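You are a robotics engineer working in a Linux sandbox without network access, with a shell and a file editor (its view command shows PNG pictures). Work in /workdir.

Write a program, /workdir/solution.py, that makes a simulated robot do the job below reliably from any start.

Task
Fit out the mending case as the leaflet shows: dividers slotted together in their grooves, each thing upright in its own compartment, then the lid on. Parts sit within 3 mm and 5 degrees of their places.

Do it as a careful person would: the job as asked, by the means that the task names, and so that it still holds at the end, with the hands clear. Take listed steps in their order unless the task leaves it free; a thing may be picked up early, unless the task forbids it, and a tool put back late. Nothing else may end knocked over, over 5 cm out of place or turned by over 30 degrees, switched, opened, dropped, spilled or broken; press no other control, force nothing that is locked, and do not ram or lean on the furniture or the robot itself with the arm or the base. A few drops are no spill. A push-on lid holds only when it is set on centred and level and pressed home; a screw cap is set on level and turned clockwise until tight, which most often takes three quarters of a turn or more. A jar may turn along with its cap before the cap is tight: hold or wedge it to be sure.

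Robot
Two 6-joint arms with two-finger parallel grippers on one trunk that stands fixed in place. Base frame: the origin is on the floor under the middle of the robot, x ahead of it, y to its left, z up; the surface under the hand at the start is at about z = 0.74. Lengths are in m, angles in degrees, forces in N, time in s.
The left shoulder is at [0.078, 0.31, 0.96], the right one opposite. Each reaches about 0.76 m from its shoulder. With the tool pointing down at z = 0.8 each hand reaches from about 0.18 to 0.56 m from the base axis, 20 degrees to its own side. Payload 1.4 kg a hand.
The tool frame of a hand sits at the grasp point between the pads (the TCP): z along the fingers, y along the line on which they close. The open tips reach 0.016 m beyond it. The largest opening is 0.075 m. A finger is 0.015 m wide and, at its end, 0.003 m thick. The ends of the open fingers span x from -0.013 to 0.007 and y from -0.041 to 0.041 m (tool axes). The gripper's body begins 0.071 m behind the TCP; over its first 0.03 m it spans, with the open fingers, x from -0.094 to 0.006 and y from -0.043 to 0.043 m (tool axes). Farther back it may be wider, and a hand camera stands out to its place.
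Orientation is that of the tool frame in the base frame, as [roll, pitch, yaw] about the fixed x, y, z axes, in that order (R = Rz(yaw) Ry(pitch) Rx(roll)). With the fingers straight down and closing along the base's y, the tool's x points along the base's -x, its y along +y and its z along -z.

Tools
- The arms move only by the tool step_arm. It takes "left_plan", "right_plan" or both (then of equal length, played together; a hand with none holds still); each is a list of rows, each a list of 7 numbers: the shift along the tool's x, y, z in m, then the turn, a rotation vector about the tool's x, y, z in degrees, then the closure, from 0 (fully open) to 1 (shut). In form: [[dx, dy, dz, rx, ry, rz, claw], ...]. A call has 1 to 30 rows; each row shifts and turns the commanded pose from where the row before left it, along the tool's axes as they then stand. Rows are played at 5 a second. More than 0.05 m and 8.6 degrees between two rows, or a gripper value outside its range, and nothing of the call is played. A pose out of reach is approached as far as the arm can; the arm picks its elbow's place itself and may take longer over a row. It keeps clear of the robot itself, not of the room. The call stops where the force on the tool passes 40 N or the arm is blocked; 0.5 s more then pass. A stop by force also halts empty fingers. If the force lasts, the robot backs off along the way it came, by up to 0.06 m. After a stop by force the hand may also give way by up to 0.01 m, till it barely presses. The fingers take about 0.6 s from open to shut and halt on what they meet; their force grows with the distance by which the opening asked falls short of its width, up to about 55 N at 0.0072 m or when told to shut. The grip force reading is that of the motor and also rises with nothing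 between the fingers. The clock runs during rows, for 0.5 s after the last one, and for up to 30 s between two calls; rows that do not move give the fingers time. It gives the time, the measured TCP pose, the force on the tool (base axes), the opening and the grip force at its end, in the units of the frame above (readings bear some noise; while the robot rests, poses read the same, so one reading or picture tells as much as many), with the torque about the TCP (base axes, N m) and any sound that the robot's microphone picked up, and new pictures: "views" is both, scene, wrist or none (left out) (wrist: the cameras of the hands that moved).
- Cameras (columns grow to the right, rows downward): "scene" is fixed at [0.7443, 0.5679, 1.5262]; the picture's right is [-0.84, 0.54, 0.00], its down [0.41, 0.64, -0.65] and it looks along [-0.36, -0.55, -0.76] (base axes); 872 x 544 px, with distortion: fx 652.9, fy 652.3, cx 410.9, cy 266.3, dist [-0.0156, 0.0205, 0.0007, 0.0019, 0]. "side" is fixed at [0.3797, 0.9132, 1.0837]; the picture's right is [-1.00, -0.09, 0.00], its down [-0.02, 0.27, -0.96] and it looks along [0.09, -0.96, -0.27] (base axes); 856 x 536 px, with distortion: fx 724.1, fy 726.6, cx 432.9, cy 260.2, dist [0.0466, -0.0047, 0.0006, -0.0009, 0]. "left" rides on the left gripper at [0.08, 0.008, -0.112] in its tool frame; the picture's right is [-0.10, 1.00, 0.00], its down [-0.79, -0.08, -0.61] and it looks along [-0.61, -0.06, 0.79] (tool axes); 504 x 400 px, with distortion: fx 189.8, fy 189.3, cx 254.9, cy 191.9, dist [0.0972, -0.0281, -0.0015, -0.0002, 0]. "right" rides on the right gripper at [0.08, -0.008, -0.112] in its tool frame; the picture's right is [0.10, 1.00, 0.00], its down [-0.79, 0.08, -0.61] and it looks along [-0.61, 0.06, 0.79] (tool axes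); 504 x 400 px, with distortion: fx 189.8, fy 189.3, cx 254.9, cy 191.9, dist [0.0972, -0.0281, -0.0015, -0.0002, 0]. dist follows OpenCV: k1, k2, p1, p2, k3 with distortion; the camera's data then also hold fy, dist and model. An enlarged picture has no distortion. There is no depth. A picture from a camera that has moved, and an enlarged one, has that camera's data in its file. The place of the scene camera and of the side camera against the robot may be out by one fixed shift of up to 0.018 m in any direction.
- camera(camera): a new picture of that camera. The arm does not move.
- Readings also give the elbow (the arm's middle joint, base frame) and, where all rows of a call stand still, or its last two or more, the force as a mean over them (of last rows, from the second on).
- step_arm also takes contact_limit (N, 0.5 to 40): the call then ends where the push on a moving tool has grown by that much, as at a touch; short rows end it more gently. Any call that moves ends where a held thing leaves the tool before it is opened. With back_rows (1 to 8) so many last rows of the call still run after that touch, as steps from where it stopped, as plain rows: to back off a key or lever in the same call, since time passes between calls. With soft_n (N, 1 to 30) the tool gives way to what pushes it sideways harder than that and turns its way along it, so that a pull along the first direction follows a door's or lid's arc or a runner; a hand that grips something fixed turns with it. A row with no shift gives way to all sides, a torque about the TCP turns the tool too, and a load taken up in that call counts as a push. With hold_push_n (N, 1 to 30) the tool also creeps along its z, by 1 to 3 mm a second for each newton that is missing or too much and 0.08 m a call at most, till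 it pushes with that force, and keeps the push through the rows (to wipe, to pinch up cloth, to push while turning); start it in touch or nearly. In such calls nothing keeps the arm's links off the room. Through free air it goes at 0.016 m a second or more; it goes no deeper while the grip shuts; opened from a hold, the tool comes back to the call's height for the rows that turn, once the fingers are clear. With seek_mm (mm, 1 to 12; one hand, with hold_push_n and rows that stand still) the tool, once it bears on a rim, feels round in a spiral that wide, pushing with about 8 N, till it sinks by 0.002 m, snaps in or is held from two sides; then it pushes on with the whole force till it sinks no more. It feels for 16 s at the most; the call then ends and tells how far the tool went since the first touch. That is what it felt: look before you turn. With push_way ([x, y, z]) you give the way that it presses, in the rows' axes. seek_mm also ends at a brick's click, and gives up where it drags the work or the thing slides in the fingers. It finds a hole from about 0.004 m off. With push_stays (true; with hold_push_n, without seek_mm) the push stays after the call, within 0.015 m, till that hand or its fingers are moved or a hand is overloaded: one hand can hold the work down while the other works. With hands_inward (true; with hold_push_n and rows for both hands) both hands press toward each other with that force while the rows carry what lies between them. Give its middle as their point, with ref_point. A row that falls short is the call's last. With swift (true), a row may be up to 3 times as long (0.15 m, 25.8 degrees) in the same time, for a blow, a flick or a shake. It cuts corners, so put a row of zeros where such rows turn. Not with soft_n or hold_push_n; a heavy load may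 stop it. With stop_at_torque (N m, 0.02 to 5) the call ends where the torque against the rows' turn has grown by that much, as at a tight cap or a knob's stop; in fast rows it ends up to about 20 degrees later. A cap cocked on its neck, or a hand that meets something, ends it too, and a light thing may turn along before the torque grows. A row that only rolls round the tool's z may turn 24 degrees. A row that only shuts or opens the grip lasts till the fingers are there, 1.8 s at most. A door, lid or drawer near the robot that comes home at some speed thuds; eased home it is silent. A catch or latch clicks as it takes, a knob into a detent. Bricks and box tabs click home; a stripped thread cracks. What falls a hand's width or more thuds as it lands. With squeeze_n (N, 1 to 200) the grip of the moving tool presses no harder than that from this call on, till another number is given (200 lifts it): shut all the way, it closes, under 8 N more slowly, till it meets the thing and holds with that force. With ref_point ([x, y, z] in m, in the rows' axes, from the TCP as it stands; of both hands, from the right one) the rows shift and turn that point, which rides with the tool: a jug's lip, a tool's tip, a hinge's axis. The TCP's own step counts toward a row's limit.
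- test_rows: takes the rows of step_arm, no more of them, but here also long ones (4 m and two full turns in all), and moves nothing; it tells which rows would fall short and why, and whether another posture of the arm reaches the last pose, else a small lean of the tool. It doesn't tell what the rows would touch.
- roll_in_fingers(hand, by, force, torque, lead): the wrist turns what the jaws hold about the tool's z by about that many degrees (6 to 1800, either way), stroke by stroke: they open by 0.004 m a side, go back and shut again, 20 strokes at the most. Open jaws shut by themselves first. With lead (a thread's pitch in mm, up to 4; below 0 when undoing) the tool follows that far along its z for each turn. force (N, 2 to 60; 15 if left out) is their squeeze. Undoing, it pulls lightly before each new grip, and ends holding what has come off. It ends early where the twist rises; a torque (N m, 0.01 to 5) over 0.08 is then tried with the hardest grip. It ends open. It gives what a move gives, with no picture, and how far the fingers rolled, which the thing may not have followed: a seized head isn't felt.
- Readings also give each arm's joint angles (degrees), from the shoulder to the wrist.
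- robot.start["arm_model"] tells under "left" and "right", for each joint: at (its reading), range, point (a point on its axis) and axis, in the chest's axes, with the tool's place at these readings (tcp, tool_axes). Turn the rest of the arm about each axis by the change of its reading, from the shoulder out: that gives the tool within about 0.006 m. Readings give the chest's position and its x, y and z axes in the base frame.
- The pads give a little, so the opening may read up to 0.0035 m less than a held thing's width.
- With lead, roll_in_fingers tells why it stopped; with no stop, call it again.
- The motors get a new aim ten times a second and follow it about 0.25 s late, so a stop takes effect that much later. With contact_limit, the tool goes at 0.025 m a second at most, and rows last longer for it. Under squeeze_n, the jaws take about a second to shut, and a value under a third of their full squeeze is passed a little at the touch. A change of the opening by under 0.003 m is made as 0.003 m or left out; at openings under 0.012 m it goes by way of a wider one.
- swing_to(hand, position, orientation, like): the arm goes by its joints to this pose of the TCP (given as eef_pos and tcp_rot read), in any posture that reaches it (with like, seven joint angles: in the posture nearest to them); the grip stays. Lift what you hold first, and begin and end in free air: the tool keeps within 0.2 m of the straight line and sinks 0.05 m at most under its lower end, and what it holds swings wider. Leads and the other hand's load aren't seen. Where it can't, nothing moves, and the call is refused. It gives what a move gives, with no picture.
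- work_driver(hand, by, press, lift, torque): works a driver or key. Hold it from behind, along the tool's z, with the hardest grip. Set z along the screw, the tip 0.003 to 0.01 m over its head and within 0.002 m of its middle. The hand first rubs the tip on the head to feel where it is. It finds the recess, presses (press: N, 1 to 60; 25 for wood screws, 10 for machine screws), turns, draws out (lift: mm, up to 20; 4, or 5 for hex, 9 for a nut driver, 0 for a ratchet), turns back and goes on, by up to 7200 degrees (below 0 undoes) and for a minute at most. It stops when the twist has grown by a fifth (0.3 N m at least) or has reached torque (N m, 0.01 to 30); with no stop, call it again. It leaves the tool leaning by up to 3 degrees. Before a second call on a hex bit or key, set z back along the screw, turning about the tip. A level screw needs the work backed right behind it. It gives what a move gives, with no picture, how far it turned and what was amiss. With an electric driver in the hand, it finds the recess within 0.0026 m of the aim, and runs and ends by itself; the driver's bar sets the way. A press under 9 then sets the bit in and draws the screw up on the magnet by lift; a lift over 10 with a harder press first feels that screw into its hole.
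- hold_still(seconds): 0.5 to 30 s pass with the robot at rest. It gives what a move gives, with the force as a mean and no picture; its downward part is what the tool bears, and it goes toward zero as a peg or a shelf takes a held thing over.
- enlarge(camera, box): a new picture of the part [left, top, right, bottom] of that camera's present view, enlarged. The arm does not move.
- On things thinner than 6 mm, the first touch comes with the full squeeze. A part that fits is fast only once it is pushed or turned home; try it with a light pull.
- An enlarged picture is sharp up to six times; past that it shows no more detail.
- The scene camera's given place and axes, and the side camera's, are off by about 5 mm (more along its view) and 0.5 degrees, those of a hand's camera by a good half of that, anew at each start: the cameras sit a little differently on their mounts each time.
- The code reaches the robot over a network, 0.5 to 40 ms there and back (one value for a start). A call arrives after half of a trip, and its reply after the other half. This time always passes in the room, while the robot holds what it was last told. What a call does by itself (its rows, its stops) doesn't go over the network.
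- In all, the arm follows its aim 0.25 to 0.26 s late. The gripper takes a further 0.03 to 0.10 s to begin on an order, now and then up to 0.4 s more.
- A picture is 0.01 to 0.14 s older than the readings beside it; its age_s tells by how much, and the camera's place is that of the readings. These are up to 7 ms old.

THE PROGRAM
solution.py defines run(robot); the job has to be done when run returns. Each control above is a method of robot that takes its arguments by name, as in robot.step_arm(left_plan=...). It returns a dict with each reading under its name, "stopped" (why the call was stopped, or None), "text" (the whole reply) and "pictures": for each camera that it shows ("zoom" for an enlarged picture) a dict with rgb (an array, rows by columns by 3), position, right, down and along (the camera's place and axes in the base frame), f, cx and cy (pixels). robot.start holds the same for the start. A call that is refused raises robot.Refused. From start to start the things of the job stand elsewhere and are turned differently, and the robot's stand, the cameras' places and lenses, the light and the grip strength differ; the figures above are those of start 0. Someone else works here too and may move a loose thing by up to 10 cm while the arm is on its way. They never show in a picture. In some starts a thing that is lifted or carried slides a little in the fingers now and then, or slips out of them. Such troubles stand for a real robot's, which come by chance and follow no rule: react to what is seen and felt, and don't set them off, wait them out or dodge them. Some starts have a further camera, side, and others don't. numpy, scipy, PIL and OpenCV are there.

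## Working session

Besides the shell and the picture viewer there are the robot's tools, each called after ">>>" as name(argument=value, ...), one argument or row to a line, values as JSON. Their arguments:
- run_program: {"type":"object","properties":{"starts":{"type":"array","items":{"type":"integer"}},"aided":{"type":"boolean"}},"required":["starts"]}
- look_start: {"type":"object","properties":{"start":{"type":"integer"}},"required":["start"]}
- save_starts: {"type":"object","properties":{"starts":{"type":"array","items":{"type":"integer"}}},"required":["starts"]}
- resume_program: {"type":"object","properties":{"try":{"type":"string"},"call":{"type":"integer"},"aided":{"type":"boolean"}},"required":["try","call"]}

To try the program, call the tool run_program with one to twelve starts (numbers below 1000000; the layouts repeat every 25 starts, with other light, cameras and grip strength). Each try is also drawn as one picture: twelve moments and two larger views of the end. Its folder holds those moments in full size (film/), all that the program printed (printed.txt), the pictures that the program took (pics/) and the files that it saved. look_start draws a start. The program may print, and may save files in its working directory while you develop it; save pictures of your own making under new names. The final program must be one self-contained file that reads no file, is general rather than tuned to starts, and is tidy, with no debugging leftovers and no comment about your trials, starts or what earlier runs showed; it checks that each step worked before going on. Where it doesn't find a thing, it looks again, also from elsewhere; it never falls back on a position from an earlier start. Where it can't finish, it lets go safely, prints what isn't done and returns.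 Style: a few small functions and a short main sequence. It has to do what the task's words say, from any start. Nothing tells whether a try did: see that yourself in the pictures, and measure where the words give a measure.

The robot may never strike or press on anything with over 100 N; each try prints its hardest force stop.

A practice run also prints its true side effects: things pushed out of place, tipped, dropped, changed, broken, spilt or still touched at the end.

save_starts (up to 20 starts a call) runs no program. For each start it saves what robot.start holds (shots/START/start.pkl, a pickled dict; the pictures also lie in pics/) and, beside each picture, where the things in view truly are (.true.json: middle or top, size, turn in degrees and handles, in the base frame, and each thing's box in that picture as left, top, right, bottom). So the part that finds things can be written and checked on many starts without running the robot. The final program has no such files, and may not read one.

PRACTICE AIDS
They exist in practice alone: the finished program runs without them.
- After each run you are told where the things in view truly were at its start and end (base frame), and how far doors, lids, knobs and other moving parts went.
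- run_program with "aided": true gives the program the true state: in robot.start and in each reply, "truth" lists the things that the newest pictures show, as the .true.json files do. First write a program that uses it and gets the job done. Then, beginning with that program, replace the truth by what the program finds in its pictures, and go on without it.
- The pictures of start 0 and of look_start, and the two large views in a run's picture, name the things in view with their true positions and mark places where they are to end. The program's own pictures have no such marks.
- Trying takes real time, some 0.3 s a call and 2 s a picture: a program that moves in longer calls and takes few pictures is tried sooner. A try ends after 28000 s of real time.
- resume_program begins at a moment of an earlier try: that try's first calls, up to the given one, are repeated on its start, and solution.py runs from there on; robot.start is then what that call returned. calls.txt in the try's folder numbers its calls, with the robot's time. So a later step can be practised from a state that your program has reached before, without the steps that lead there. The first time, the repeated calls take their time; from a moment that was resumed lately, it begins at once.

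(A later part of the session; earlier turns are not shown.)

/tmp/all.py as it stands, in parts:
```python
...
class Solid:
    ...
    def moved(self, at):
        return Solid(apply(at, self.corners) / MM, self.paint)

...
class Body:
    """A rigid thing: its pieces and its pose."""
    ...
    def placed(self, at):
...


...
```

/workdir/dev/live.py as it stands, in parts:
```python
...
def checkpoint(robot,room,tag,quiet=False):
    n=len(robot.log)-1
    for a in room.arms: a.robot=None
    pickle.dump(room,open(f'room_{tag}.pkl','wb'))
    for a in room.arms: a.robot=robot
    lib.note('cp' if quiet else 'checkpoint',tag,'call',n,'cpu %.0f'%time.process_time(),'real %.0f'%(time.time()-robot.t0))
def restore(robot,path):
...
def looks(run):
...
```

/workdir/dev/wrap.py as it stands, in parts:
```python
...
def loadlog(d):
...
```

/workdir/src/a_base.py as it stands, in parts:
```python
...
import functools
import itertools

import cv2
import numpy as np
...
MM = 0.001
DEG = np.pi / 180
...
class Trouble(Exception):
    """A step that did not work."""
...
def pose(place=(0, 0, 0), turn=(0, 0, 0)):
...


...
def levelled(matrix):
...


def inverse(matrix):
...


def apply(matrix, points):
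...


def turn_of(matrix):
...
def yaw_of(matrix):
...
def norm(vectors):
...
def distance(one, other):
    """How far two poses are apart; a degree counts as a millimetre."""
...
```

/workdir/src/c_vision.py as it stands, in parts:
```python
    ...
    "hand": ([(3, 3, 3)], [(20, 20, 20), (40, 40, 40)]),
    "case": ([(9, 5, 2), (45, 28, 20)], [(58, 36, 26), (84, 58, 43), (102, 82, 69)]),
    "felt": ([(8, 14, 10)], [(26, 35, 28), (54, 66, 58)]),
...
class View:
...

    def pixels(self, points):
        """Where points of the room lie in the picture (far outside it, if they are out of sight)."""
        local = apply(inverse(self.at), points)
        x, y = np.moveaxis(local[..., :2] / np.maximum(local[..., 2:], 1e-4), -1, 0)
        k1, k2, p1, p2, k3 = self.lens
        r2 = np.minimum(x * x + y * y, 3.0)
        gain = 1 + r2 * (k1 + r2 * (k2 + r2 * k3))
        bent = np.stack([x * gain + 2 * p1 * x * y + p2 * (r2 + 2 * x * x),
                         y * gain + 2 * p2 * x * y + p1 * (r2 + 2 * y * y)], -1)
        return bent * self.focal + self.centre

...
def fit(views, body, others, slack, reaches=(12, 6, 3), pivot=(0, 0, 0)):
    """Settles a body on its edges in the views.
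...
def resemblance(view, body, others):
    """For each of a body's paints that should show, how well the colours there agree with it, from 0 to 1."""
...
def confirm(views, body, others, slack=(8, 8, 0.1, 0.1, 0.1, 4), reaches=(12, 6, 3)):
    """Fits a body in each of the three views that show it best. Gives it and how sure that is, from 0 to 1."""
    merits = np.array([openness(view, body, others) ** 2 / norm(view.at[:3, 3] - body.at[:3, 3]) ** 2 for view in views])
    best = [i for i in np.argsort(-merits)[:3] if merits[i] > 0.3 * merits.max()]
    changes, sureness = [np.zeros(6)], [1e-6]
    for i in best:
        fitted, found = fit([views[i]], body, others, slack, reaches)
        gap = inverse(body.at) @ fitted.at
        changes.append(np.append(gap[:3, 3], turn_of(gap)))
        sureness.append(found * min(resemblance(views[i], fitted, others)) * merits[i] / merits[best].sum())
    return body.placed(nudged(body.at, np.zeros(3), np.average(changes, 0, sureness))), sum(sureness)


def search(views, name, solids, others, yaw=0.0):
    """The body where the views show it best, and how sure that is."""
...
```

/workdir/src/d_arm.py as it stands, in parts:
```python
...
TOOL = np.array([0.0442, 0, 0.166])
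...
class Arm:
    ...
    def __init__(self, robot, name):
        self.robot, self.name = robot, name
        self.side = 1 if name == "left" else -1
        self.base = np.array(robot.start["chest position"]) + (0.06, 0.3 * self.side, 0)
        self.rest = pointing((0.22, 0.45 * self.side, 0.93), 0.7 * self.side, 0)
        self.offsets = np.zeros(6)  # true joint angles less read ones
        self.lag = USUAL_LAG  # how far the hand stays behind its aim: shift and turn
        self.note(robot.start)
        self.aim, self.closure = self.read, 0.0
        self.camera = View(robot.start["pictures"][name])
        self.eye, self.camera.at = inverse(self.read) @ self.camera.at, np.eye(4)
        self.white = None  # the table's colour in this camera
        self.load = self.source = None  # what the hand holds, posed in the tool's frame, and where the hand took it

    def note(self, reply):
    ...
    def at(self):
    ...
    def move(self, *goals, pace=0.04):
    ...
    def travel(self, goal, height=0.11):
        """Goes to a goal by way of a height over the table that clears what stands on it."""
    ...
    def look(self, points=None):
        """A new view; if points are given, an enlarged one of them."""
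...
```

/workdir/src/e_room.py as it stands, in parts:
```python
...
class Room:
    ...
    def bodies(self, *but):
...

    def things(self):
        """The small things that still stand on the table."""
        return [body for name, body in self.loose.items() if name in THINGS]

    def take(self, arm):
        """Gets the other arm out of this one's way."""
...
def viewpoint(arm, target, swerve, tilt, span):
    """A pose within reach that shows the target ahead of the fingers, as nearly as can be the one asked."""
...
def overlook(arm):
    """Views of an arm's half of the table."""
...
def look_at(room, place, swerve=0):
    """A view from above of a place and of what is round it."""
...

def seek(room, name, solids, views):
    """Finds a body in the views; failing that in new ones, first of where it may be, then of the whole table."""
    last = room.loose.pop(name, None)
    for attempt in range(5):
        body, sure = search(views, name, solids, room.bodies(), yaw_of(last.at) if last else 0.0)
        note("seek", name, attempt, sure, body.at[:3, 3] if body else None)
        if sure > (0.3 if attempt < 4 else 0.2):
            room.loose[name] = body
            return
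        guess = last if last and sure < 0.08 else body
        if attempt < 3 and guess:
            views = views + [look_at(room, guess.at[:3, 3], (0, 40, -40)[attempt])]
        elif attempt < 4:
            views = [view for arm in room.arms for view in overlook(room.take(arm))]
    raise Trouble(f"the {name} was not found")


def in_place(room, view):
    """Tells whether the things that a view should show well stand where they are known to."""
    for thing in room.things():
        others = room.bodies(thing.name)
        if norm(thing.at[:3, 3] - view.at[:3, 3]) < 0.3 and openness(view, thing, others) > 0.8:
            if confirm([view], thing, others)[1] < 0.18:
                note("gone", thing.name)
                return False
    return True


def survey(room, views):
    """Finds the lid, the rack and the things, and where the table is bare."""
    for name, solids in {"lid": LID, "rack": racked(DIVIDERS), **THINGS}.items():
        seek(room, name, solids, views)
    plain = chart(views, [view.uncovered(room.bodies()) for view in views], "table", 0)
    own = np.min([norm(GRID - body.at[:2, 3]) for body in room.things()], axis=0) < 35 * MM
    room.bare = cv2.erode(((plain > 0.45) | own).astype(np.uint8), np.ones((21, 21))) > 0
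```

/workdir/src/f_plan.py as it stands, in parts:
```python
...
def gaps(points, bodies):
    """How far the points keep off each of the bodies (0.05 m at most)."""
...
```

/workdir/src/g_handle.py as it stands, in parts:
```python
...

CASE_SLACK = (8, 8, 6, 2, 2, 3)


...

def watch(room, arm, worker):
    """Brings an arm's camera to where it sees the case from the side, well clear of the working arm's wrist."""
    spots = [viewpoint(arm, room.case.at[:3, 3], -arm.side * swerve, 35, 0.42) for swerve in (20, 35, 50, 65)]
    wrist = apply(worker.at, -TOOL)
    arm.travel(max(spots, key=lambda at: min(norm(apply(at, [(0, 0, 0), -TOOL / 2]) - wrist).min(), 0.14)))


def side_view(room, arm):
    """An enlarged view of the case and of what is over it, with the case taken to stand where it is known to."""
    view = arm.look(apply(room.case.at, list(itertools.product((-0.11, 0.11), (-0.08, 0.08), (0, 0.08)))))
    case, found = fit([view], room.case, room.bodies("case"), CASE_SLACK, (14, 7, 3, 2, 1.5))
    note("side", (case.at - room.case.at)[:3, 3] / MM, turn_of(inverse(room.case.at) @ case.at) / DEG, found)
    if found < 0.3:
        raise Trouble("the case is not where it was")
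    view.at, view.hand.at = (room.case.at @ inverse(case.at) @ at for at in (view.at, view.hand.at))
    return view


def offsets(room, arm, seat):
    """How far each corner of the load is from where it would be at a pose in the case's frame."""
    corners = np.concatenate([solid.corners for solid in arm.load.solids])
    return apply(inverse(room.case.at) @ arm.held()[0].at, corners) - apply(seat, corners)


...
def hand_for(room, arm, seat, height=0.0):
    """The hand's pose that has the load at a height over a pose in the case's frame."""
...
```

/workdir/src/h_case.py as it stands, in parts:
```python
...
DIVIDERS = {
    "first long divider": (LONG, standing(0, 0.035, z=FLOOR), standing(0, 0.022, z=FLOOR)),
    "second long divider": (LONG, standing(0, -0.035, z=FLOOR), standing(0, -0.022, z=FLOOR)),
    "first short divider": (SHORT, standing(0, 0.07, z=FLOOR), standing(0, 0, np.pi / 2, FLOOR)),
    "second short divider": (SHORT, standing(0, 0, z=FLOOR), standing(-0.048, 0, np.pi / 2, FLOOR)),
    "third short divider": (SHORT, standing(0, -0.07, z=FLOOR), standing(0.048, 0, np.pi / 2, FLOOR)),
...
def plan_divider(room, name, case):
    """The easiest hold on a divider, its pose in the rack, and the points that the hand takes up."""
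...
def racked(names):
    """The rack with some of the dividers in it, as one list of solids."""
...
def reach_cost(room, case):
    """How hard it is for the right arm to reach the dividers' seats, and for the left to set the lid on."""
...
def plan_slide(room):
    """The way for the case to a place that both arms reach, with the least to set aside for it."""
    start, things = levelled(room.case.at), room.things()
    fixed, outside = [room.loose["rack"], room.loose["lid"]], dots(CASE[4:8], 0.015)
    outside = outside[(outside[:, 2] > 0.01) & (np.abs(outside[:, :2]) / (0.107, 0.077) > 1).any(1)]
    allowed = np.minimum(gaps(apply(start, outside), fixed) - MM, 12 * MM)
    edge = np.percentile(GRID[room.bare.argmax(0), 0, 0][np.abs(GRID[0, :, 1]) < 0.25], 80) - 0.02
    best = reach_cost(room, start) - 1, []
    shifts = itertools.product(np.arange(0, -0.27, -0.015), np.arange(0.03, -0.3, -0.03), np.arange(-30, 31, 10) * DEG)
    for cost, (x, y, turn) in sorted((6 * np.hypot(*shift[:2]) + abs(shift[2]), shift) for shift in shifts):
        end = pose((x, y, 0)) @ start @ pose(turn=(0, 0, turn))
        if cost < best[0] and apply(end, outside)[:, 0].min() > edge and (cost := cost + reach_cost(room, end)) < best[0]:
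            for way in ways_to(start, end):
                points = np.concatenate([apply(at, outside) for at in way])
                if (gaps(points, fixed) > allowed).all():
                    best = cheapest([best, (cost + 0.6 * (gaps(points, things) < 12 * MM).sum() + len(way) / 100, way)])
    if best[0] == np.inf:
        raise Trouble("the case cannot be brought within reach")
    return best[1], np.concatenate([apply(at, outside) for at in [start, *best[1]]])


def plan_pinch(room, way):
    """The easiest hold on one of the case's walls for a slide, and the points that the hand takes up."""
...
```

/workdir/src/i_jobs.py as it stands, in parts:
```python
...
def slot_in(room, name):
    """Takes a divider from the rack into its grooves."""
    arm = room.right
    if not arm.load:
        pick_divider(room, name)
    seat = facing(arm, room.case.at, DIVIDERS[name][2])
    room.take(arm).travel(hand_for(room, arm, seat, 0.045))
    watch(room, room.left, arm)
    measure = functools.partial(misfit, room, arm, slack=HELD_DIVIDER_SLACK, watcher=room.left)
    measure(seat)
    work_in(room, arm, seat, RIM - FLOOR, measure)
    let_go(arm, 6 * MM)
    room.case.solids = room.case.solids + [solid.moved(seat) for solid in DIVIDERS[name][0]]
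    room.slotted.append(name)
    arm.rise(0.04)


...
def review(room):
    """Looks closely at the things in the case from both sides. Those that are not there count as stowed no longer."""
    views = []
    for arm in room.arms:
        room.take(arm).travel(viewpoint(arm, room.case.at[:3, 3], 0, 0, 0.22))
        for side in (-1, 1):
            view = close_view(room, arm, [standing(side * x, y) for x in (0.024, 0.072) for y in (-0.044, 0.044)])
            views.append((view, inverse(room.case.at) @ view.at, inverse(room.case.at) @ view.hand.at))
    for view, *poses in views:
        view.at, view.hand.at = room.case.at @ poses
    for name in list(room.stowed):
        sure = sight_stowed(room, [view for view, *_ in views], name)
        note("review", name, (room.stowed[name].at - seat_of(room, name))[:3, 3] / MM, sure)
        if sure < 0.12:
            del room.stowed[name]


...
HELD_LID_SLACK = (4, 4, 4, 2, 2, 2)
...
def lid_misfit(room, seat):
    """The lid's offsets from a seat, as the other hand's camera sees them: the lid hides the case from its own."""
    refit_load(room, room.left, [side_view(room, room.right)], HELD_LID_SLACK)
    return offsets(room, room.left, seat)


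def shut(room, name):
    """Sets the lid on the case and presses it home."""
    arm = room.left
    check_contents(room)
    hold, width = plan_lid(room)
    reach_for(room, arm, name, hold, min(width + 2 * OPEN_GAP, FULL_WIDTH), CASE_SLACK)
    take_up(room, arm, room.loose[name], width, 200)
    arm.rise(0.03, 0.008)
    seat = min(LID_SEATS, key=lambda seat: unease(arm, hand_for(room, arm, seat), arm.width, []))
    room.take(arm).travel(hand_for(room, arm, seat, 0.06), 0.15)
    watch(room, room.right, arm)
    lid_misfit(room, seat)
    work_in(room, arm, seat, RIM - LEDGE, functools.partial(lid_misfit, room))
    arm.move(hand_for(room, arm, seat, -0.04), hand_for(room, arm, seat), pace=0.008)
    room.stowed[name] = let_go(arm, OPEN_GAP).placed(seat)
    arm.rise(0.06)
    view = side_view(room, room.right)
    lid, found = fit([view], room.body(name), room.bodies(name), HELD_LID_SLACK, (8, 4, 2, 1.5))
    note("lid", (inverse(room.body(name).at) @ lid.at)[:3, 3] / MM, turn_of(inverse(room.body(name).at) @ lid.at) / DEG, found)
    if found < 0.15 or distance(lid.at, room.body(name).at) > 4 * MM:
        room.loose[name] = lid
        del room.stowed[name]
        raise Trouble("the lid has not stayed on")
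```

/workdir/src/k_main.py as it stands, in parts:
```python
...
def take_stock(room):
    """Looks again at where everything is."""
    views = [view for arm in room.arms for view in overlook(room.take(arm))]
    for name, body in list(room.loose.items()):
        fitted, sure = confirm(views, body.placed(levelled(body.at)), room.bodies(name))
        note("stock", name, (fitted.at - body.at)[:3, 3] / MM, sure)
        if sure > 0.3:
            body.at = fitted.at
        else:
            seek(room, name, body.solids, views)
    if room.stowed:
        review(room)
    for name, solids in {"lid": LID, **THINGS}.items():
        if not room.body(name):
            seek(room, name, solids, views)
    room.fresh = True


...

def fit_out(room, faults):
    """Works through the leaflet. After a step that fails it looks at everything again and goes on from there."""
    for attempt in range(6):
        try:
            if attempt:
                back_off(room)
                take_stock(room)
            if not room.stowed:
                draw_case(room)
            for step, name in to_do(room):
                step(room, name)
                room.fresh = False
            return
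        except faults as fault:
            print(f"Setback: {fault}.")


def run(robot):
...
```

View /workdir/view/a.png

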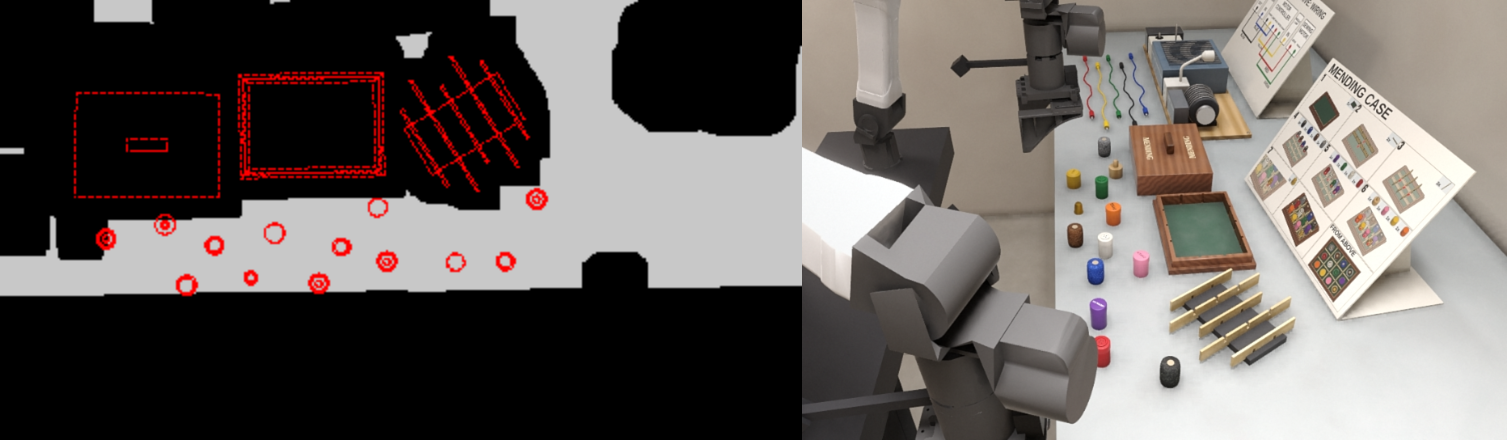

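```bash
cd /workdir; cat > dev/ed.py <<'EOF'
def sub(f,a,b):
    p='/workdir/src/'+f;s=open(p).read(); assert s.count(a)==1,(f,a,s.count(a)); open(p,'w').write(s.replace(a,b))
def cut(f,a,b,new):
    p='/workdir/src/'+f;s=open(p).read();i=s.index(a);j=s.index(b,i) if b else len(s);open(p,'w').write(s[:i]+new+s[j:])
EOF
python3 - <<'EOF'
import sys;sys.path.insert(0,'dev')
from ed import *
sub('c_vision.py','"case": ([(9, 5, 2), (45, 28, 20)]','"case": ([(56, 44, 39), (9, 5, 2), (45, 28, 20)]')
sub('c_vision.py','sureness.append(found * min(resemblance(views[i], fitted, others)) * merits','sureness.append(found * statistics.median_low(resemblance(views[i], fitted, others)) * merits')
sub('a_base.py','import itertools\n','import itertools\nimport statistics\n')
sub('d_arm.py','''        self.white = None  # the''','''        self.skew = np.eye(4)  # what its views are corrected by while it watches the other arm
        self.white = None  # the''')
sub('e_room.py','''    def things(self):
''','''    def whole(self, name):
        """A loose body as one with what it holds, and the bodies apart from these."""
        inside = self.stowed if name == "case" else {}
        solids = [solid.moved(body.at) for body in inside.values() for solid in body.solids]
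        return Body(name, self.loose[name].solids + solids, self.loose[name].at), self.bodies(name, *inside)

    def things(self):
''')
cut('e_room.py','def seek(','def in_place','''def seek(room, views, wanted, others):
    """Finds a body's pose in the views; failing that in new ones, first of where it may be, then of the whole table."""
    last = wanted.at
    for attempt in range(5):
        body, sure = search(views, wanted.name, wanted.solids, others, 0.0 if last is None else yaw_of(last))
        note("seek", wanted.name, attempt, sure, body.at[:3, 3] if body else None)
        if sure > (0.3 if attempt < 4 else 0.2):
            return body.at
        guess = body.at if body and (last is None or sure > 0.08) else last
        if attempt < 3 and guess is not None:
            views = views + [look_at(room, guess[:3, 3], (0, 40, -40)[attempt])]
        elif attempt < 4:
            views = [view for arm in room.arms for view in overlook(room.take(arm))]
    raise Trouble(f"the {wanted.name} was not found")


def find_missing(room, views, shapes):
    """Finds those of some bodies whose place is not known."""
    for name, solids in shapes.items():
        if not room.body(name):
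            room.loose[name] = Body(name, solids, seek(room, views, Body(name, solids), room.bodies()))


''')
sub('e_room.py','''    for name, solids in {"lid": LID, "rack": racked(DIVIDERS), **THINGS}.items():
        seek(room, name, solids, views)
''','''    find_missing(room, views, {"lid": LID, "rack": racked(DIVIDERS), **THINGS})
''')
cut('k_main.py','    for name, body in list(room.loose','    room.fresh = True','''    for name, body in room.loose.items():
        whole, others = room.whole(name)
        fitted, sure = confirm(views, whole.placed(levelled(whole.at)), others)
        note("stock", name, (fitted.at - body.at)[:3, 3] / MM, sure)
        body.at = fitted.at if sure > 0.3 else seek(room, views, whole, others)
    if room.stowed:
        review(room)
    find_missing(room, views, {"lid": LID, **THINGS})
''')
cut('g_handle.py','def watch(','def offsets(','''def watch(room, arm, worker):
    """Brings an arm's camera to where it sees the case from the side, well clear of the working hand at a pose."""
    spots = [viewpoint(arm, room.case.at[:3, 3], -arm.side * swerve, 35, 0.42) for swerve in (20, 35, 50, 65)]
    wrist = apply(worker, -TOOL)
    arm.travel(max(spots, key=lambda at: min(norm(apply(at, [(0, 0, 0), -TOOL / 2]) - wrist).min(), 0.14)))
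    arm.skew = np.eye(4)


def side_view(room, arm, slack=CASE_SLACK):
    """An enlarged view of the case and of what is over it, with the case taken to stand where it is known to."""
    view = arm.look(apply(room.case.at, list(itertools.product((-0.11, 0.11), (-0.08, 0.08), (0, 0.08)))))
    view.move(arm.skew)
    case, found = fit([view], *room.whole("case"), slack, (14, 7, 3, 2, 1.5))
    note("side", (case.at - room.case.at)[:3, 3] / MM, turn_of(inverse(room.case.at) @ case.at) / DEG, found)
    if found < 0.3:
        raise Trouble("the case is not where it was")
    view.move(room.case.at @ inverse(case.at))
    arm.skew = room.case.at @ inverse(case.at) @ arm.skew
    return view


''')
sub('c_vision.py','''    def pixels(self, points):
''','''    def move(self, change):
        self.at, self.hand.at = change @ self.at, change @ self.hand.at

    def pixels(self, points):
''')
sub('g_handle.py','CASE_SLACK = (8, 8, 6, 2, 2, 3)\n','CASE_SLACK, SLIDING_SLACK = (8, 8, 6, 2, 2, 3), (4, 4, 0.1, 0.05, 0.05, 1.5)\n')
sub('i_jobs.py','watch(room, room.left, arm)','watch(room, room.left, arm.at)')
cut('i_jobs.py','''            views.append((view, inverse''','''    for name in list(room.stowed)''','''            views.append((view, room.case.at))
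    for view, case in views:
        view.move(room.case.at @ inverse(case))
''')
sub('i_jobs.py','[view for view, *_ in views]','[view for view, _ in views]')
sub('i_jobs.py','[side_view(room, room.right)], HELD_LID_SLACK','[side_view(room, room.right, SLIDING_SLACK)], HELD_LID_SLACK')
sub('i_jobs.py','''    room.take(arm).travel(hand_for(room, arm, seat, 0.06), 0.15)
    watch(room, room.right, arm)
''','''    watch(room, room.right, hand_for(room, arm, seat, 0.06))
    side_view(room, room.right)
    arm.travel(hand_for(room, arm, seat, 0.06), 0.15)
''')
cut('i_jobs.py','    view = side_view(room, room.right)\n    lid, found',None,'''

def check_lid(room):
    """Makes sure that the lid has stayed down, now that the hand is off it."""
    view, seated = side_view(room, room.right, SLIDING_SLACK), room.body("lid")
    lid, found = fit([view], seated, room.bodies("lid"), HELD_LID_SLACK, (8, 4, 2, 1.5))
    note("lid", (inverse(seated.at) @ lid.at)[:3, 3] / MM, turn_of(inverse(seated.at) @ lid.at) / DEG, found)
    if found < 0.3 or distance(lid.at, seated.at) > 3 * MM:
        del room.stowed["lid"]
        raise Trouble("the lid has not stayed in its place")
''')
sub('k_main.py','''            print(f"Setback: {fault}.")
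''','''            print(f"Setback: {fault}.")
    raise Trouble("too much has gone wrong")
''')
sub('k_main.py','''        fit_out(room, faults)
    except''','''        fit_out(room, faults)
        check_lid(room)
    except''')
sub('h_case.py','''np.arange(0.03, -0.3, -0.03), np.arange(-30, 31, 10) * DEG)''','''np.arange(0.04, -0.3, -0.02), np.arange(-30, 31, 10) * DEG)''')
sub('h_case.py','''        if cost < best[0] and apply(end, outside)[:, 0].min() > edge and (cost := cost + reach_cost(room, end)) < best[0]:
''','''        overhang = max(0, edge - apply(end, outside)[:, 0].min())
        cost += 100 * overhang
        if cost < best[0] and overhang < 0.03 and (cost := cost + reach_cost(room, end)) < best[0]:
''')
EOF
sed -i 's/for a in room.arms:\n        a.robot=robot//' dev/live.py
python3 - <<'EOF'
s=open('/workdir/dev/live.py').read()
s=s.replace("        a.robot=robot\n        if not hasattr","        a.robot=robot;a.__dict__.setdefault('skew',np.eye(4))\n        if not hasattr")
open('/workdir/dev/live.py','w').write(s)
EOF
dev/py - <<'EOF'
from live import *
room=restore(None,'033_start110/room_t2.pkl');t=time.time()
way,swept=plan_slide(room);print(way[-1][:2,3],yaw_of(way[-1])/DEG,len(way),reach_cost(room,way[-1]),time.time()-t)
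hold,hand=plan_pinch(room,way);P=np.concatenate([swept,hand,*(plan_divider(room,k,way[-1])[2] for k in DIVIDERS)])
print([b.name for b,g in zip(room.things(),gaps(P,room.things())) if g<.012])
S=looks('033_start112');room=restore(None,'033_start112/room_s22.pkl');V=S[192:200]
for n in('case','lid'):
    w,O=room.whole(n);t=time.time();f,s=confirm(V,w.placed(levelled(w.at)),O);print(n,s,(f.at-w.at)[:3,3]/MM,time.time()-t)
    t=time.time();f,s=search(V,n,w.solids,O,yaw_of(w.at));print('  search',s,(f.at-w.at)[:3,3]/MM,time.time()-t)
S=looks('033_start113')
for i in(170,171,173,181,183):
    v=S[i];C=[b for b in v.bodies if b.name=='case'][0];O=[b for b in v.bodies if b is not C]
    f,s=fit([v],C,O,CASE_SLACK,(14,7,3,2,1.5));print(i,(f.at-C.at)[:3,3]/MM,turn_of(inverse(C.at)@f.at)/DEG,s)
EOF
```

```text
[0.47 0.1 ] -89.02241511133829 14 1.6696491501043718 3.4708709716796875
['brown wool', 'blue wool', 'white button tube', 'pin pot', 'chalk', 'thimble']
case 0.583894799814414 [ 0.47 -0.27 -0.17] 0.840562105178833
  search 0.584091411730992 [ 0.48 -0.29 -0.17] 10.882253408432007
lid 0.08292818691555434 [14.4  -4.06  0.  ] 0.20453882217407227
  search 0.781897053228843 [ 15.84 -64.47  -0.01] 1.0240707397460938
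170 [-3.34 -2.12  1.89] [-1.61 -1.04  0.98] 0.9540229885057471
171 [-2.74 -1.81  0.01] [-1.31 -1.75  0.8 ] 1.0
173 [-3.54 -2.21  1.99] [-1.62 -1.08  0.99] 0.9878048780487805
181 [-3.25 -2.08  1.87] [-1.57 -0.99  0.97] 0.9761904761904762
183 [-2.51 -1.73 -0.18] [-1.1  -1.75  0.67] 0.9746835443037974
```

>>> run_program(
  starts=[110,112,117,118,119,120],
  aided=true,
)

```text
start 110: the program ran to its end; ended at 1363 s after 717 calls; force stops 0; side effects: none; picture: runs/034_start110/film.png
truly, at the start (base frame, m): mending case middle [0.645, 0.175, 0.754], turned -90.0 degrees; long divider middle [0.631, -0.021, 0.757], turned -150.0 degrees; long divider middle [0.666, -0.082, 0.757], turned -150.0 degrees; short divider middle [0.613, 0.009, 0.757], turned -150.0 degrees; short divider middle [0.648, -0.051, 0.757], turned -150.0 degrees; short divider middle [0.684, -0.112, 0.757], turned -150.0 degrees; grey darning wool middle [0.484, 0.487, 0.761], turned -54.0 degrees; brown darning wool middle [0.409, 0.169, 0.761], turned 101.0 degrees; blue darning wool middle [0.44, 0.067, 0.761], turned 61.0 degrees; black darning wool middle [0.533, -0.158, 0.761], turned 176.0 degrees; red button tube middle [0.439, -0.111, 0.762], turned -34.0 degrees; white button tube middle [0.462, 0.134, 0.762], turned 159.0 degrees; green button tube middle [0.468, 0.323, 0.762], turned -94.0 degrees; purple needle case middle [0.439, -0.036, 0.763], turned 140.0 degrees; orange pin pot middle [0.484, 0.232, 0.758], turned 106.0 degrees; yellow beeswax block middle [0.411, 0.367, 0.758], turned -112.0 degrees
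truly, at the end (base frame, m): mending case middle [0.472, 0.113, 0.754], turned -88.0 degrees; long divider middle [0.494, 0.113, 0.757], turned -88.0 degrees; long divider middle [0.45, 0.112, 0.757], turned -88.0 degrees; short divider middle [0.472, 0.112, 0.757], turned -178.0 degrees; short divider middle [0.47, 0.161, 0.757], turned -178.0 degrees; short divider middle [0.473, 0.065, 0.757], turned -178.0 degrees; grey darning wool middle [0.513, 0.186, 0.767], turned -91.0 degrees; brown darning wool middle [0.514, 0.139, 0.767], turned 115.0 degrees; blue darning wool middle [0.516, 0.09, 0.767], turned 79.0 degrees; black darning wool middle [0.518, 0.042, 0.767], turned -165.0 degrees; red button tube middle [0.468, 0.185, 0.768], turned -3.0 degrees; white button tube middle [0.47, 0.137, 0.768], turned 158.0 degrees; green button tube middle [0.472, 0.09, 0.768], turned -113.0 degrees; purple needle case middle [0.474, 0.04, 0.769], turned 161.0 degrees; orange pin pot middle [0.425, 0.183, 0.764], turned 97.0 degrees; yellow beeswax block middle [0.428, 0.136, 0.763], turned -159.0 degrees
TROUBLE shut lid look 203
checkpoint t21 call 623 cpu 154 real 984
Setback: the lid does not go home.
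calls 718 looks 238 cpu 194 real 1157

start 112: the program ran to its end; ended at 1047 s after 575 calls; force stops 0; side effects: none; picture: runs/034_start112/film.png
truly, at the start (base frame, m): mending case middle [0.56, 0.13, 0.754], turned -92.0 degrees; long divider middle [0.564, -0.104, 0.757], turned -177.0 degrees; long divider middle [0.568, -0.174, 0.757], turned -177.0 degrees; short divider middle [0.562, -0.07, 0.757], turned -177.0 degrees; short divider middle [0.566, -0.139, 0.757], turned -177.0 degrees; short divider middle [0.57, -0.209, 0.757], turned -177.0 degrees; grey darning wool middle [0.407, 0.282, 0.761], turned 107.0 degrees; brown darning wool middle [0.307, 0.313, 0.761], turned 11.0 degrees; blue darning wool middle [0.353, 0.08, 0.761], turned 163.0 degrees; black darning wool middle [0.292, 0.112, 0.761], turned -159.0 degrees; red button tube middle [0.442, 0.004, 0.762], turned -103.0 degrees; white button tube middle [0.342, 0.245, 0.762], turned 119.0 degrees; green button tube middle [0.433, 0.089, 0.762], turned 15.0 degrees; purple needle case middle [0.393, -0.035, 0.763], turned -27.0 degrees; orange pin pot middle [0.322, -0.011, 0.758], turned 70.0 degrees; yellow beeswax block middle [0.345, 0.446, 0.757], turned -81.0 degrees
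truly, at the end (base frame, m): mending case middle [0.495, 0.079, 0.754], turned -82.0 degrees; long divider middle [0.517, 0.082, 0.757], turned -82.0 degrees; long divider middle [0.473, 0.076, 0.757], turned -82.0 degrees; short divider middle [0.495, 0.079, 0.757], turned -172.0 degrees; short divider middle [0.488, 0.127, 0.757], turned -172.0 degrees; short divider middle [0.502, 0.032, 0.757], turned -172.0 degrees; grey darning wool middle [0.529, 0.155, 0.767], turned 92.0 degrees; brown darning wool middle [0.535, 0.109, 0.767], turned -86.0 degrees; blue darning wool middle [0.541, 0.061, 0.767], turned 174.0 degrees; black darning wool middle [0.548, 0.014, 0.767], turned -127.0 degrees; red button tube middle [0.485, 0.151, 0.768], turned -82.0 degrees; white button tube middle [0.493, 0.102, 0.768], turned 130.0 degrees; green button tube middle [0.498, 0.055, 0.768], turned 40.0 degrees; purple needle case middle [0.504, 0.008, 0.769], turned -47.0 degrees; orange pin pot middle [0.441, 0.144, 0.764], turned 109.0 degrees; yellow beeswax block middle [0.447, 0.097, 0.763], turned -145.0 degrees
calls 576 looks 196 cpu 153 real 906

start 117: the program ran to its end; ended at 1179 s after 611 calls; force stops 0; side effects: none; picture: runs/034_start117/film.png
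truly, at the start (base frame, m): mending case middle [0.528, 0.029, 0.754], turned -89.0 degrees; long divider middle [0.535, -0.159, 0.757], turned 170.0 degrees; long divider middle [0.522, -0.228, 0.757], turned 170.0 degrees; short divider middle [0.541, -0.124, 0.757], turned 170.0 degrees; short divider middle [0.529, -0.193, 0.757], turned 170.0 degrees; short divider middle [0.516, -0.262, 0.757], turned 170.0 degrees; grey darning wool middle [0.354, 0.356, 0.761], turned 57.0 degrees; brown darning wool middle [0.408, 0.264, 0.761], turned 71.0 degrees; blue darning wool middle [0.401, -0.094, 0.761], turned -103.0 degrees; black darning wool middle [0.313, -0.02, 0.761], turned 165.0 degrees; red button tube middle [0.317, -0.247, 0.762], turned -111.0 degrees; white button tube middle [0.395, 0.183, 0.762], turned -165.0 degrees; green button tube middle [0.694, -0.293, 0.762], turned -28.0 degrees; purple needle case middle [0.366, -0.166, 0.763], turned 94.0 degrees; orange pin pot middle [0.399, 0.097, 0.758], turned 114.0 degrees; yellow beeswax block middle [0.304, 0.171, 0.757], turned 174.0 degrees
truly, at the end (base frame, m): mending case middle [0.524, 0.03, 0.754], turned -89.0 degrees; long divider middle [0.546, 0.031, 0.757], turned -89.0 degrees; long divider middle [0.502, 0.03, 0.757], turned -89.0 degrees; short divider middle [0.524, 0.03, 0.757], turned -179.0 degrees; short divider middle [0.523, 0.079, 0.757], turned -179.0 degrees; short divider middle [0.525, -0.017, 0.757], turned -179.0 degrees; grey darning wool middle [0.567, 0.103, 0.767], turned 13.0 degrees; brown darning wool middle [0.567, 0.056, 0.767], turned 40.0 degrees; blue darning wool middle [0.569, 0.007, 0.767], turned -91.0 degrees; black darning wool middle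 [0.57, -0.042, 0.767], turned 143.0 degrees; red button tube middle [0.522, 0.102, 0.768], turned -81.0 degrees; white button tube middle [0.522, 0.054, 0.768], turned -149.0 degrees; green button tube middle [0.524, 0.007, 0.768], turned 6.0 degrees; purple needle case middle [0.526, -0.042, 0.769], turned 87.0 degrees; orange pin pot middle [0.477, 0.102, 0.764], turned 131.0 degrees; yellow beeswax block middle [0.48, 0.053, 0.763], turned 139.0 degrees
TROUBLE shut lid look 182
checkpoint t21 call 532 cpu 144 real 875
Setback: the lid is not where it was.
calls 612 looks 215 cpu 191 real 1054

start 118: the program ran to its end; ended at 1176 s after 611 calls; force stops 0; side effects: none; picture: runs/034_start118/film.png
truly, at the start (base frame, m): mending case middle [0.5, 0.029, 0.754], turned -91.0 degrees; long divider middle [0.543, -0.162, 0.757], turned -176.0 degrees; long divider middle [0.548, -0.232, 0.757], turned -176.0 degrees; short divider middle [0.541, -0.127, 0.757], turned -176.0 degrees; short divider middle [0.546, -0.197, 0.757], turned -176.0 degrees; short divider middle [0.551, -0.267, 0.757], turned -176.0 degrees; grey darning wool middle [0.311, 0.359, 0.761], turned 25.0 degrees; brown darning wool middle [0.276, 0.201, 0.761], turned -161.0 degrees; blue darning wool middle [0.32, -0.257, 0.761], turned 124.0 degrees; black darning wool middle [0.385, 0.142, 0.761], turned 106.0 degrees; red button tube middle [0.256, -0.106, 0.762], turned -55.0 degrees; white button tube middle [0.352, 0.204, 0.762], turned 26.0 degrees; green button tube middle [0.386, -0.225, 0.762], turned 104.0 degrees; purple needle case middle [0.289, 0.076, 0.763], turned -26.0 degrees; orange pin pot middle [0.294, 0.135, 0.758], turned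 -32.0 degrees; yellow beeswax block middle [0.349, 0.273, 0.757], turned -139.0 degrees
truly, at the end (base frame, m): mending case middle [0.5, 0.029, 0.754], turned -91.0 degrees; long divider middle [0.522, 0.028, 0.757], turned -91.0 degrees; long divider middle [0.478, 0.029, 0.757], turned -91.0 degrees; short divider middle [0.5, 0.029, 0.757], turned 179.0 degrees; short divider middle [0.501, 0.077, 0.757], turned 179.0 degrees; short divider middle [0.499, -0.019, 0.757], turned 179.0 degrees; grey darning wool middle [0.545, 0.099, 0.767], turned -48.0 degrees; brown darning wool middle [0.544, 0.053, 0.767], turned -116.0 degrees; blue darning wool middle [0.543, 0.005, 0.767], turned 112.0 degrees; black darning wool middle [0.542, -0.045, 0.767], turned 80.0 degrees; red button tube middle [0.502, 0.101, 0.768], turned -15.0 degrees; white button tube middle [0.5, 0.054, 0.768], turned 27.0 degrees; green button tube middle [0.5, 0.005, 0.768], turned 115.0 degrees; purple needle case middle [0.499, -0.043, 0.769], turned -67.0 degrees; orange pin pot middle [0.457, 0.101, 0.764], turned 13.0 degrees; yellow beeswax block middle [0.457, 0.054, 0.763], turned -165.0 degrees
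TROUBLE shut lid look 172
checkpoint t21 call 507 cpu 137 real 856
Setback: the lid does not go home.
calls 612 looks 212 cpu 188 real 1081

start 119: the program ran to its end; ended at 1068 s after 575 calls; force stops 0; side effects: none; picture: runs/034_start119/film.png
truly, at the start (base frame, m): mending case middle [0.651, 0.034, 0.754], turned -87.0 degrees; long divider middle [0.693, -0.173, 0.757], turned -169.0 degrees; long divider middle [0.705, -0.242, 0.757], turned -169.0 degrees; short divider middle [0.686, -0.139, 0.757], turned -169.0 degrees; short divider middle [0.699, -0.207, 0.757], turned -169.0 degrees; short divider middle [0.712, -0.276, 0.757], turned -169.0 degrees; grey darning wool middle [0.464, 0.035, 0.761], turned 152.0 degrees; brown darning wool middle [0.493, 0.294, 0.761], turned -17.0 degrees; blue darning wool middle [0.508, 0.1, 0.761], turned -14.0 degrees; black darning wool middle [0.453, -0.085, 0.761], turned -177.0 degrees; red button tube middle [0.372, 0.013, 0.762], turned -134.0 degrees; white button tube middle [0.458, 0.219, 0.762], turned 19.0 degrees; green button tube middle [0.426, -0.316, 0.762], turned 3.0 degrees; purple needle case middle [0.43, -0.217, 0.763], turned -94.0 degrees; orange pin pot middle [0.405, 0.088, 0.758], turned 158.0 degrees; yellow beeswax block middle [0.47, 0.362, 0.757], turned -42.0 degrees
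truly, at the end (base frame, m): mending case middle [0.516, 0.022, 0.754], turned -96.0 degrees; long divider middle [0.538, 0.02, 0.757], turned -96.0 degrees; long divider middle [0.494, 0.024, 0.757], turned -96.0 degrees; short divider middle [0.515, 0.021, 0.757], turned 175.0 degrees; short divider middle [0.52, 0.07, 0.757], turned 174.0 degrees; short divider middle [0.511, -0.026, 0.757], turned 174.0 degrees; grey darning wool middle [0.567, 0.09, 0.767], turned 161.0 degrees; brown darning wool middle [0.561, 0.041, 0.767], turned -44.0 degrees; blue darning wool middle [0.556, -0.006, 0.767], turned -34.0 degrees; black darning wool middle [0.552, -0.055, 0.767], turned -167.0 degrees; red button tube middle [0.522, 0.094, 0.768], turned -115.0 degrees; white button tube middle [0.518, 0.045, 0.768], turned 11.0 degrees; green button tube middle [0.513, -0.002, 0.768], turned 38.0 degrees; purple needle case middle [0.509, -0.049, 0.769], turned -89.0 degrees; orange pin pot middle [0.48, 0.097, 0.764], turned 164.0 degrees; yellow beeswax block middle [0.475, 0.051, 0.763], turned -93.0 degrees
calls 576 looks 193 cpu 147 real 937

start 120: the program ran to its end; ended at 1253 s after 617 calls; force stops 0; side effects: none; picture: runs/034_start120/film.png
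truly, at the start (base frame, m): mending case middle [0.505, 0.084, 0.754], turned -93.0 degrees; long divider middle [0.495, -0.112, 0.757], turned -180.0 degrees; long divider middle [0.495, -0.182, 0.757], turned -180.0 degrees; short divider middle [0.495, -0.077, 0.757], turned -180.0 degrees; short divider middle [0.495, -0.147, 0.757], turned -180.0 degrees; short divider middle [0.495, -0.217, 0.757], turned -180.0 degrees; grey darning wool middle [0.4, 0.315, 0.761], turned -103.0 degrees; brown darning wool middle [0.38, 0.024, 0.761], turned 44.0 degrees; blue darning wool middle [0.455, -0.278, 0.761], turned -116.0 degrees; black darning wool middle [0.321, -0.218, 0.761], turned 10.0 degrees; red button tube middle [0.387, 0.204, 0.762], turned -162.0 degrees; white button tube middle [0.268, 0.35, 0.762], turned -155.0 degrees; green button tube middle [0.259, -0.111, 0.762], turned -66.0 degrees; purple needle case middle [0.32, -0.058, 0.763], turned -109.0 degrees; orange pin pot middle [0.379, 0.383, 0.758], turned 48.0 degrees; yellow beeswax block middle [0.321, 0.251, 0.757], turned 131.0 degrees
truly, at the end (base frame, m): mending case middle [0.487, 0.071, 0.754], turned -93.0 degrees; long divider middle [0.509, 0.07, 0.757], turned -93.0 degrees; long divider middle [0.465, 0.072, 0.757], turned -93.0 degrees; short divider middle [0.488, 0.071, 0.757], turned 177.0 degrees; short divider middle [0.49, 0.119, 0.757], turned 177.0 degrees; short divider middle [0.485, 0.023, 0.757], turned 177.0 degrees; grey darning wool middle [0.536, 0.139, 0.767], turned -123.0 degrees; brown darning wool middle [0.532, 0.093, 0.767], turned 60.0 degrees; blue darning wool middle [0.53, 0.044, 0.767], turned -83.0 degrees; black darning wool middle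 [0.528, -0.002, 0.767], turned 2.0 degrees; red button tube middle [0.49, 0.143, 0.768], turned -166.0 degrees; white button tube middle [0.489, 0.094, 0.768], turned 119.0 degrees; green button tube middle [0.485, 0.049, 0.768], turned -23.0 degrees; purple needle case middle [0.484, -0.002, 0.769], turned -141.0 degrees; orange pin pot middle [0.447, 0.146, 0.764], turned 13.0 degrees; yellow beeswax block middle [0.445, 0.098, 0.763], turned 99.0 degrees
TROUBLE shut lid look 168
checkpoint t21 call 527 cpu 146 real 898
Setback: the lid does not go home.
calls 618 looks 202 cpu 195 real 1101
```

```bash
cd /workdir; cat > dev/an_lid.py <<'EOF'
from live import *
from wrap import loadlog
for run in sys.argv[1:]:
    S=looks(run);L=loadlog('runs/'+run);print(run)
    for i,v in enumerate(S):
        if 'lid' in v.load and v.arm=='right':
            B={b.name:b for b in v.bodies};C=B['case'].at;l=B['lid'].at;r=inverse(C)@l
            if r[0,0]<0: r=r@pose(turn=(0,0,np.pi))
            h=[x[2] for x in L[:v.call] if 'left_eef_pos' in x[2]][-1]
            print(' ',i,(r[:3,3]-(0,0,LEDGE))/MM,turn_of(r)/DEG,'hand z %.1f'%(h['left_eef_pos'][2]*1000),'fz',h['left_ft_force'][2],'w',h['left_gripper_width'])
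EOF
dev/py dev/an_lid.py 034_start110 034_start118 034_start120 034_start119; grep -h '\] lid' runs/034_*/notes.txt; grep -E 'side' runs/034_start118/notes.txt | tail -22
```

```text
034_start110
  196 [-7.71 -8.32 51.13] [-2.15  1.11 -0.23] hand z 873.3 fz -1.9 w 0.0598
  197 [-0.25 -3.47 19.36] [-0.87 -0.01 -0.18] hand z 840.6 fz -0.2 w 0.0598
  198 [-0.14 -0.8  22.41] [-0.17  0.08  0.12] hand z 843.5 fz -1.6 w 0.0598
  199 [-0.05  0.36  1.83] [-0.07  0.1   0.24] hand z 822.8 fz 3.4 w 0.0598
  200 [0.3  1.15 1.48] [ 0.12  0.15 -0.01] hand z 822.4 fz 2.8 w 0.0598
  201 [0.28 1.2  1.46] [ 0.13  0.17 -0.02] hand z 822.0 fz 5.1 w 0.0598
  202 [0.27 1.18 1.46] [0.1  0.17 0.02] hand z 821.6 fz 7.4 w 0.0598
  203 [0.34 1.13 1.51] [0.11 0.17 0.02] hand z 820.9 fz 11.9 w 0.0598
  232 [-7.44 -8.06 50.68] [-2.    1.09 -0.32] hand z 870.9 fz -1.2 w 0.0598
  233 [-0.85 -2.18 18.29] [-0.87 -0.02 -0.04] hand z 838.4 fz -0.6 w 0.0598
  234 [ 0.46 -0.62 20.86] [-0.25 -0.11 -0.32] hand z 840.5 fz -0.5 w 0.0598
  235 [-0.18 -0.86 19.27] [-0.36  0.1  -0.14] hand z 839.0 fz -2.4 w 0.0598
  236 [-0.19  1.01  1.15] [ 0.01  0.18 -0.01] hand z 820.9 fz 3.4 w 0.0598
034_start118
  165 [-7.43 -2.83 52.41] [-0.8   1.62  0.43] hand z 873.2 fz -1.7 w 0.0155
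  166 [-1.54 -2.52 19.07] [-1.1  -0.2   0.42] hand z 839.7 fz -0.5 w 0.0155
  167 [ 0.11 -1.02 19.15] [-0.46  0.05  0.09] hand z 840.0 fz -1.7 w 0.0155
  168 [-0.23 -0.07  1.36] [ 0.04  0.09 -0.04] hand z 821.8 fz 2.1 w 0.0155
  169 [0.22 0.59 1.65] [0.04 0.01 0.04] hand z 822.2 fz 1.5 w 0.0155
  170 [0.42 0.8  1.69] [ 0.01 -0.01  0.04] hand z 821.8 fz 2.6 w 0.0155
  171 [0.62 0.58 1.88] [ 0.04 -0.05 -0.02] hand z 821.4 fz 4.4 w 0.0155
  172 [0.57 0.63 1.85] [-0.   -0.07 -0.04] hand z 820.6 fz 5.7 w 0.0158
  200 [-8.14 -3.72 51.23] [-0.73  1.75  0.5 ] hand z 873.8 fz -1.9 w 0.0158
  201 [-1.92 -1.79 18.67] [-1.11 -0.04  0.38] hand z 841.4 fz -0.7 w 0.0158
  202 [-2.58  1.69 19.33] [ 0.66  0.53 -1.82] hand z 843.7 fz -1.7 w 0.0158
  203 [ 2.34 -3.4  22.9 ] [-0.73 -0.16  1.11] hand z 845.2 fz -1.2 w 0.0158
  204 [ 1.78 -1.19 21.19] [ 0.09 -0.09 -0.31] hand z 843.5 fz -1.0 w 0.0158
  205 [ 1.03 -0.96 18.63] [-0.29 -0.08 -0.19] hand z 840.9 fz -0.4 w 0.0158
  206 [-0.79 -0.58 19.16] [ 0.17  0.14 -0.36] hand z 841.3 fz -1.7 w 0.0158
  207 [-1.1   0.05 21.92] [-0.19  0.08  0.36] hand z 844.2 fz -1.4 w 0.0158
  208 [ 0.46 -0.08 20.09] [-0.24 -0.22  0.08] hand z 842.4 fz -1.2 w 0.0158
  209 [ 0.05 -0.76 20.3 ] [-0.37 -0.24 -0.01] hand z 842.8 fz -1.1 w 0.0158
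  210 [-0.79  0.36  1.03] [-0.13 -0.08  0.32] hand z 823.4 fz 1.4 w 0.0158
034_start120
  160 [-5.73 -8.33 51.88] [-0.52  1.27  0.88] hand z 868.3 fz -2.3 w 0.0156
  161 [-1.23 -0.95 17.28] [-0.72 -0.19 -0.53] hand z 834.7 fz 0.1 w 0.0156
  162 [-1.56  0.23 21.49] [-0.13  0.17 -0.12] hand z 838.2 fz -2.7 w 0.0156
  163 [-0.5   0.83 20.13] [-0.08  0.18 -0.13] hand z 837.4 fz -2.0 w 0.0156
  164 [-0.25  1.01  1.31] [-0.14 -0.    0.03] hand z 818.8 fz 2.2 w 0.0156
  165 [-0.37  0.43  1.58] [0.07 0.03 0.39] hand z 818.7 fz 1.7 w 0.0156
  166 [-0.14  0.33  1.44] [-0.09  0.01  0.37] hand z 818.3 fz 2.1 w 0.0156
  167 [-0.02  0.21  1.6 ] [-0.04 -0.01  0.37] hand z 817.9 fz 5.5 w 0.0156
  168 [0.06 0.15 1.58] [-0.05 -0.02  0.37] hand z 817.2 fz 7.1 w 0.0156
  196 [-6.62 -8.26 51.8 ] [-0.18  1.33  0.7 ] hand z 868.7 fz -2.1 w 0.0156
  197 [-2.39 -0.8  17.37] [-0.58 -0.16 -0.33] hand z 835.6 fz -1.5 w 0.0156
  198 [-1.94 -0.28 20.78] [-0.15  0.21  0.18] hand z 838.9 fz -1.7 w 0.0156
  199 [ 0.01  0.69 20.36] [ 0.17  0.12 -0.1 ] hand z 838.4 fz -1.8 w 0.0156
  200 [-0.38  0.16  1.01] [ 0.25 -0.06  0.11] hand z 819.2 fz 1.5 w 0.0156
034_start119
  188 [-14.03  -2.29  47.48] [-1.18  1.6   0.87] hand z 869.0 fz -1.6 w 0.0156
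  189 [-1.02 -2.18 18.78] [-0.88  0.13 -0.32] hand z 840.3 fz -0.6 w 0.0156
  190 [-0.2  -0.86 20.91] [-0.29 -0.03 -0.07] hand z 842.4 fz -1.0 w 0.0156
  191 [-0.48  0.81  0.5 ] [-0.02 -0.01  0.13] hand z 822.5 fz 1.8 w 0.0156
[237] lid [-0.369  0.22   0.423] [0.018 0.083 0.046] 1.00
[195] lid [-1.8  0.4 -0.4] [-0.08   0.059  0.021] 1.00
[214] lid [-0.3  1.5  0.6] [ 0.091 -0.119 -0.03 ] 1.00
[211] lid [-1.1 -0.5  0.8] [ 0.004 -0.055  0.001] 0.91
[192] lid [-0.633  0.252  0.257] [-0.05   0.03  -0.194] 0.91
[201] lid [-0.393 -0.026  0.173] [-0.182 -0.024  0.036] 0.92
[164] side [ 0.6 -0.3 -1.6] [ 0.237 -0.188 -0.031] 0.91
[165] side [-0.194  0.019  0.007] [-0.001 -0.005  0.072] 0.86
[166] side [ 0.205 -0.084  0.002] [-0.002 -0.002 -0.038] 0.74
[167] side [ 0.349 -0.09   0.004] [ 0.006  0.002 -0.087] 0.99
[168] side [ 0.22  -0.096  0.001] [ 0.004  0.    -0.003] 0.96
[169] side [ 0.124 -0.062  0.   ] [ 0.006  0.001 -0.016] 0.96
[170] side [ 0.156 -0.111  0.   ] [ 0.005  0.001 -0.01 ] 0.97
[171] side [ 0.128 -0.14   0.001] [0.005 0.001 0.012] 0.95
[172] side [ 0.177 -0.208  0.   ] [0.004 0.001 0.025] 1.00
[199] side [ 1.  -0.2 -2. ] [ 0.135 -0.201 -0.041] 0.93
[200] side [-0.482 -0.183  0.006] [ 0.003 -0.005  0.047] 0.85
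[201] side [-0.286 -0.448  0.002] [-0.002 -0.007 -0.015] 0.84
[202] side [ 0.174 -0.219  0.002] [ 0.005 -0.003 -0.084] 0.93
[203] side [-0.005 -0.117  0.004] [ 0.002 -0.005  0.017] 0.83
[204] side [ 0.127 -0.18   0.   ] [ 0.006 -0.002 -0.065] 1.00
[205] side [ 0.012 -0.088  0.002] [ 0.006 -0.002 -0.012] 0.99
[206] side [ 0.008 -0.086  0.002] [ 0.006 -0.003 -0.007] 0.98
[207] side [ 0.009 -0.082  0.   ] [ 0.005 -0.002 -0.014] 0.96
[208] side [ 0.007 -0.171 -0.001] [ 0.004 -0.001 -0.012] 0.98
[209] side [ 0.005 -0.109 -0.001] [ 0.003 -0.001 -0.009] 0.98
[210] side [ 0.067 -0.109  0.   ] [ 0.001 -0.    -0.001] 0.95
[211] side [ 0.134 -0.208  0.072] [ 0.023  0.008 -0.031] 0.70
```

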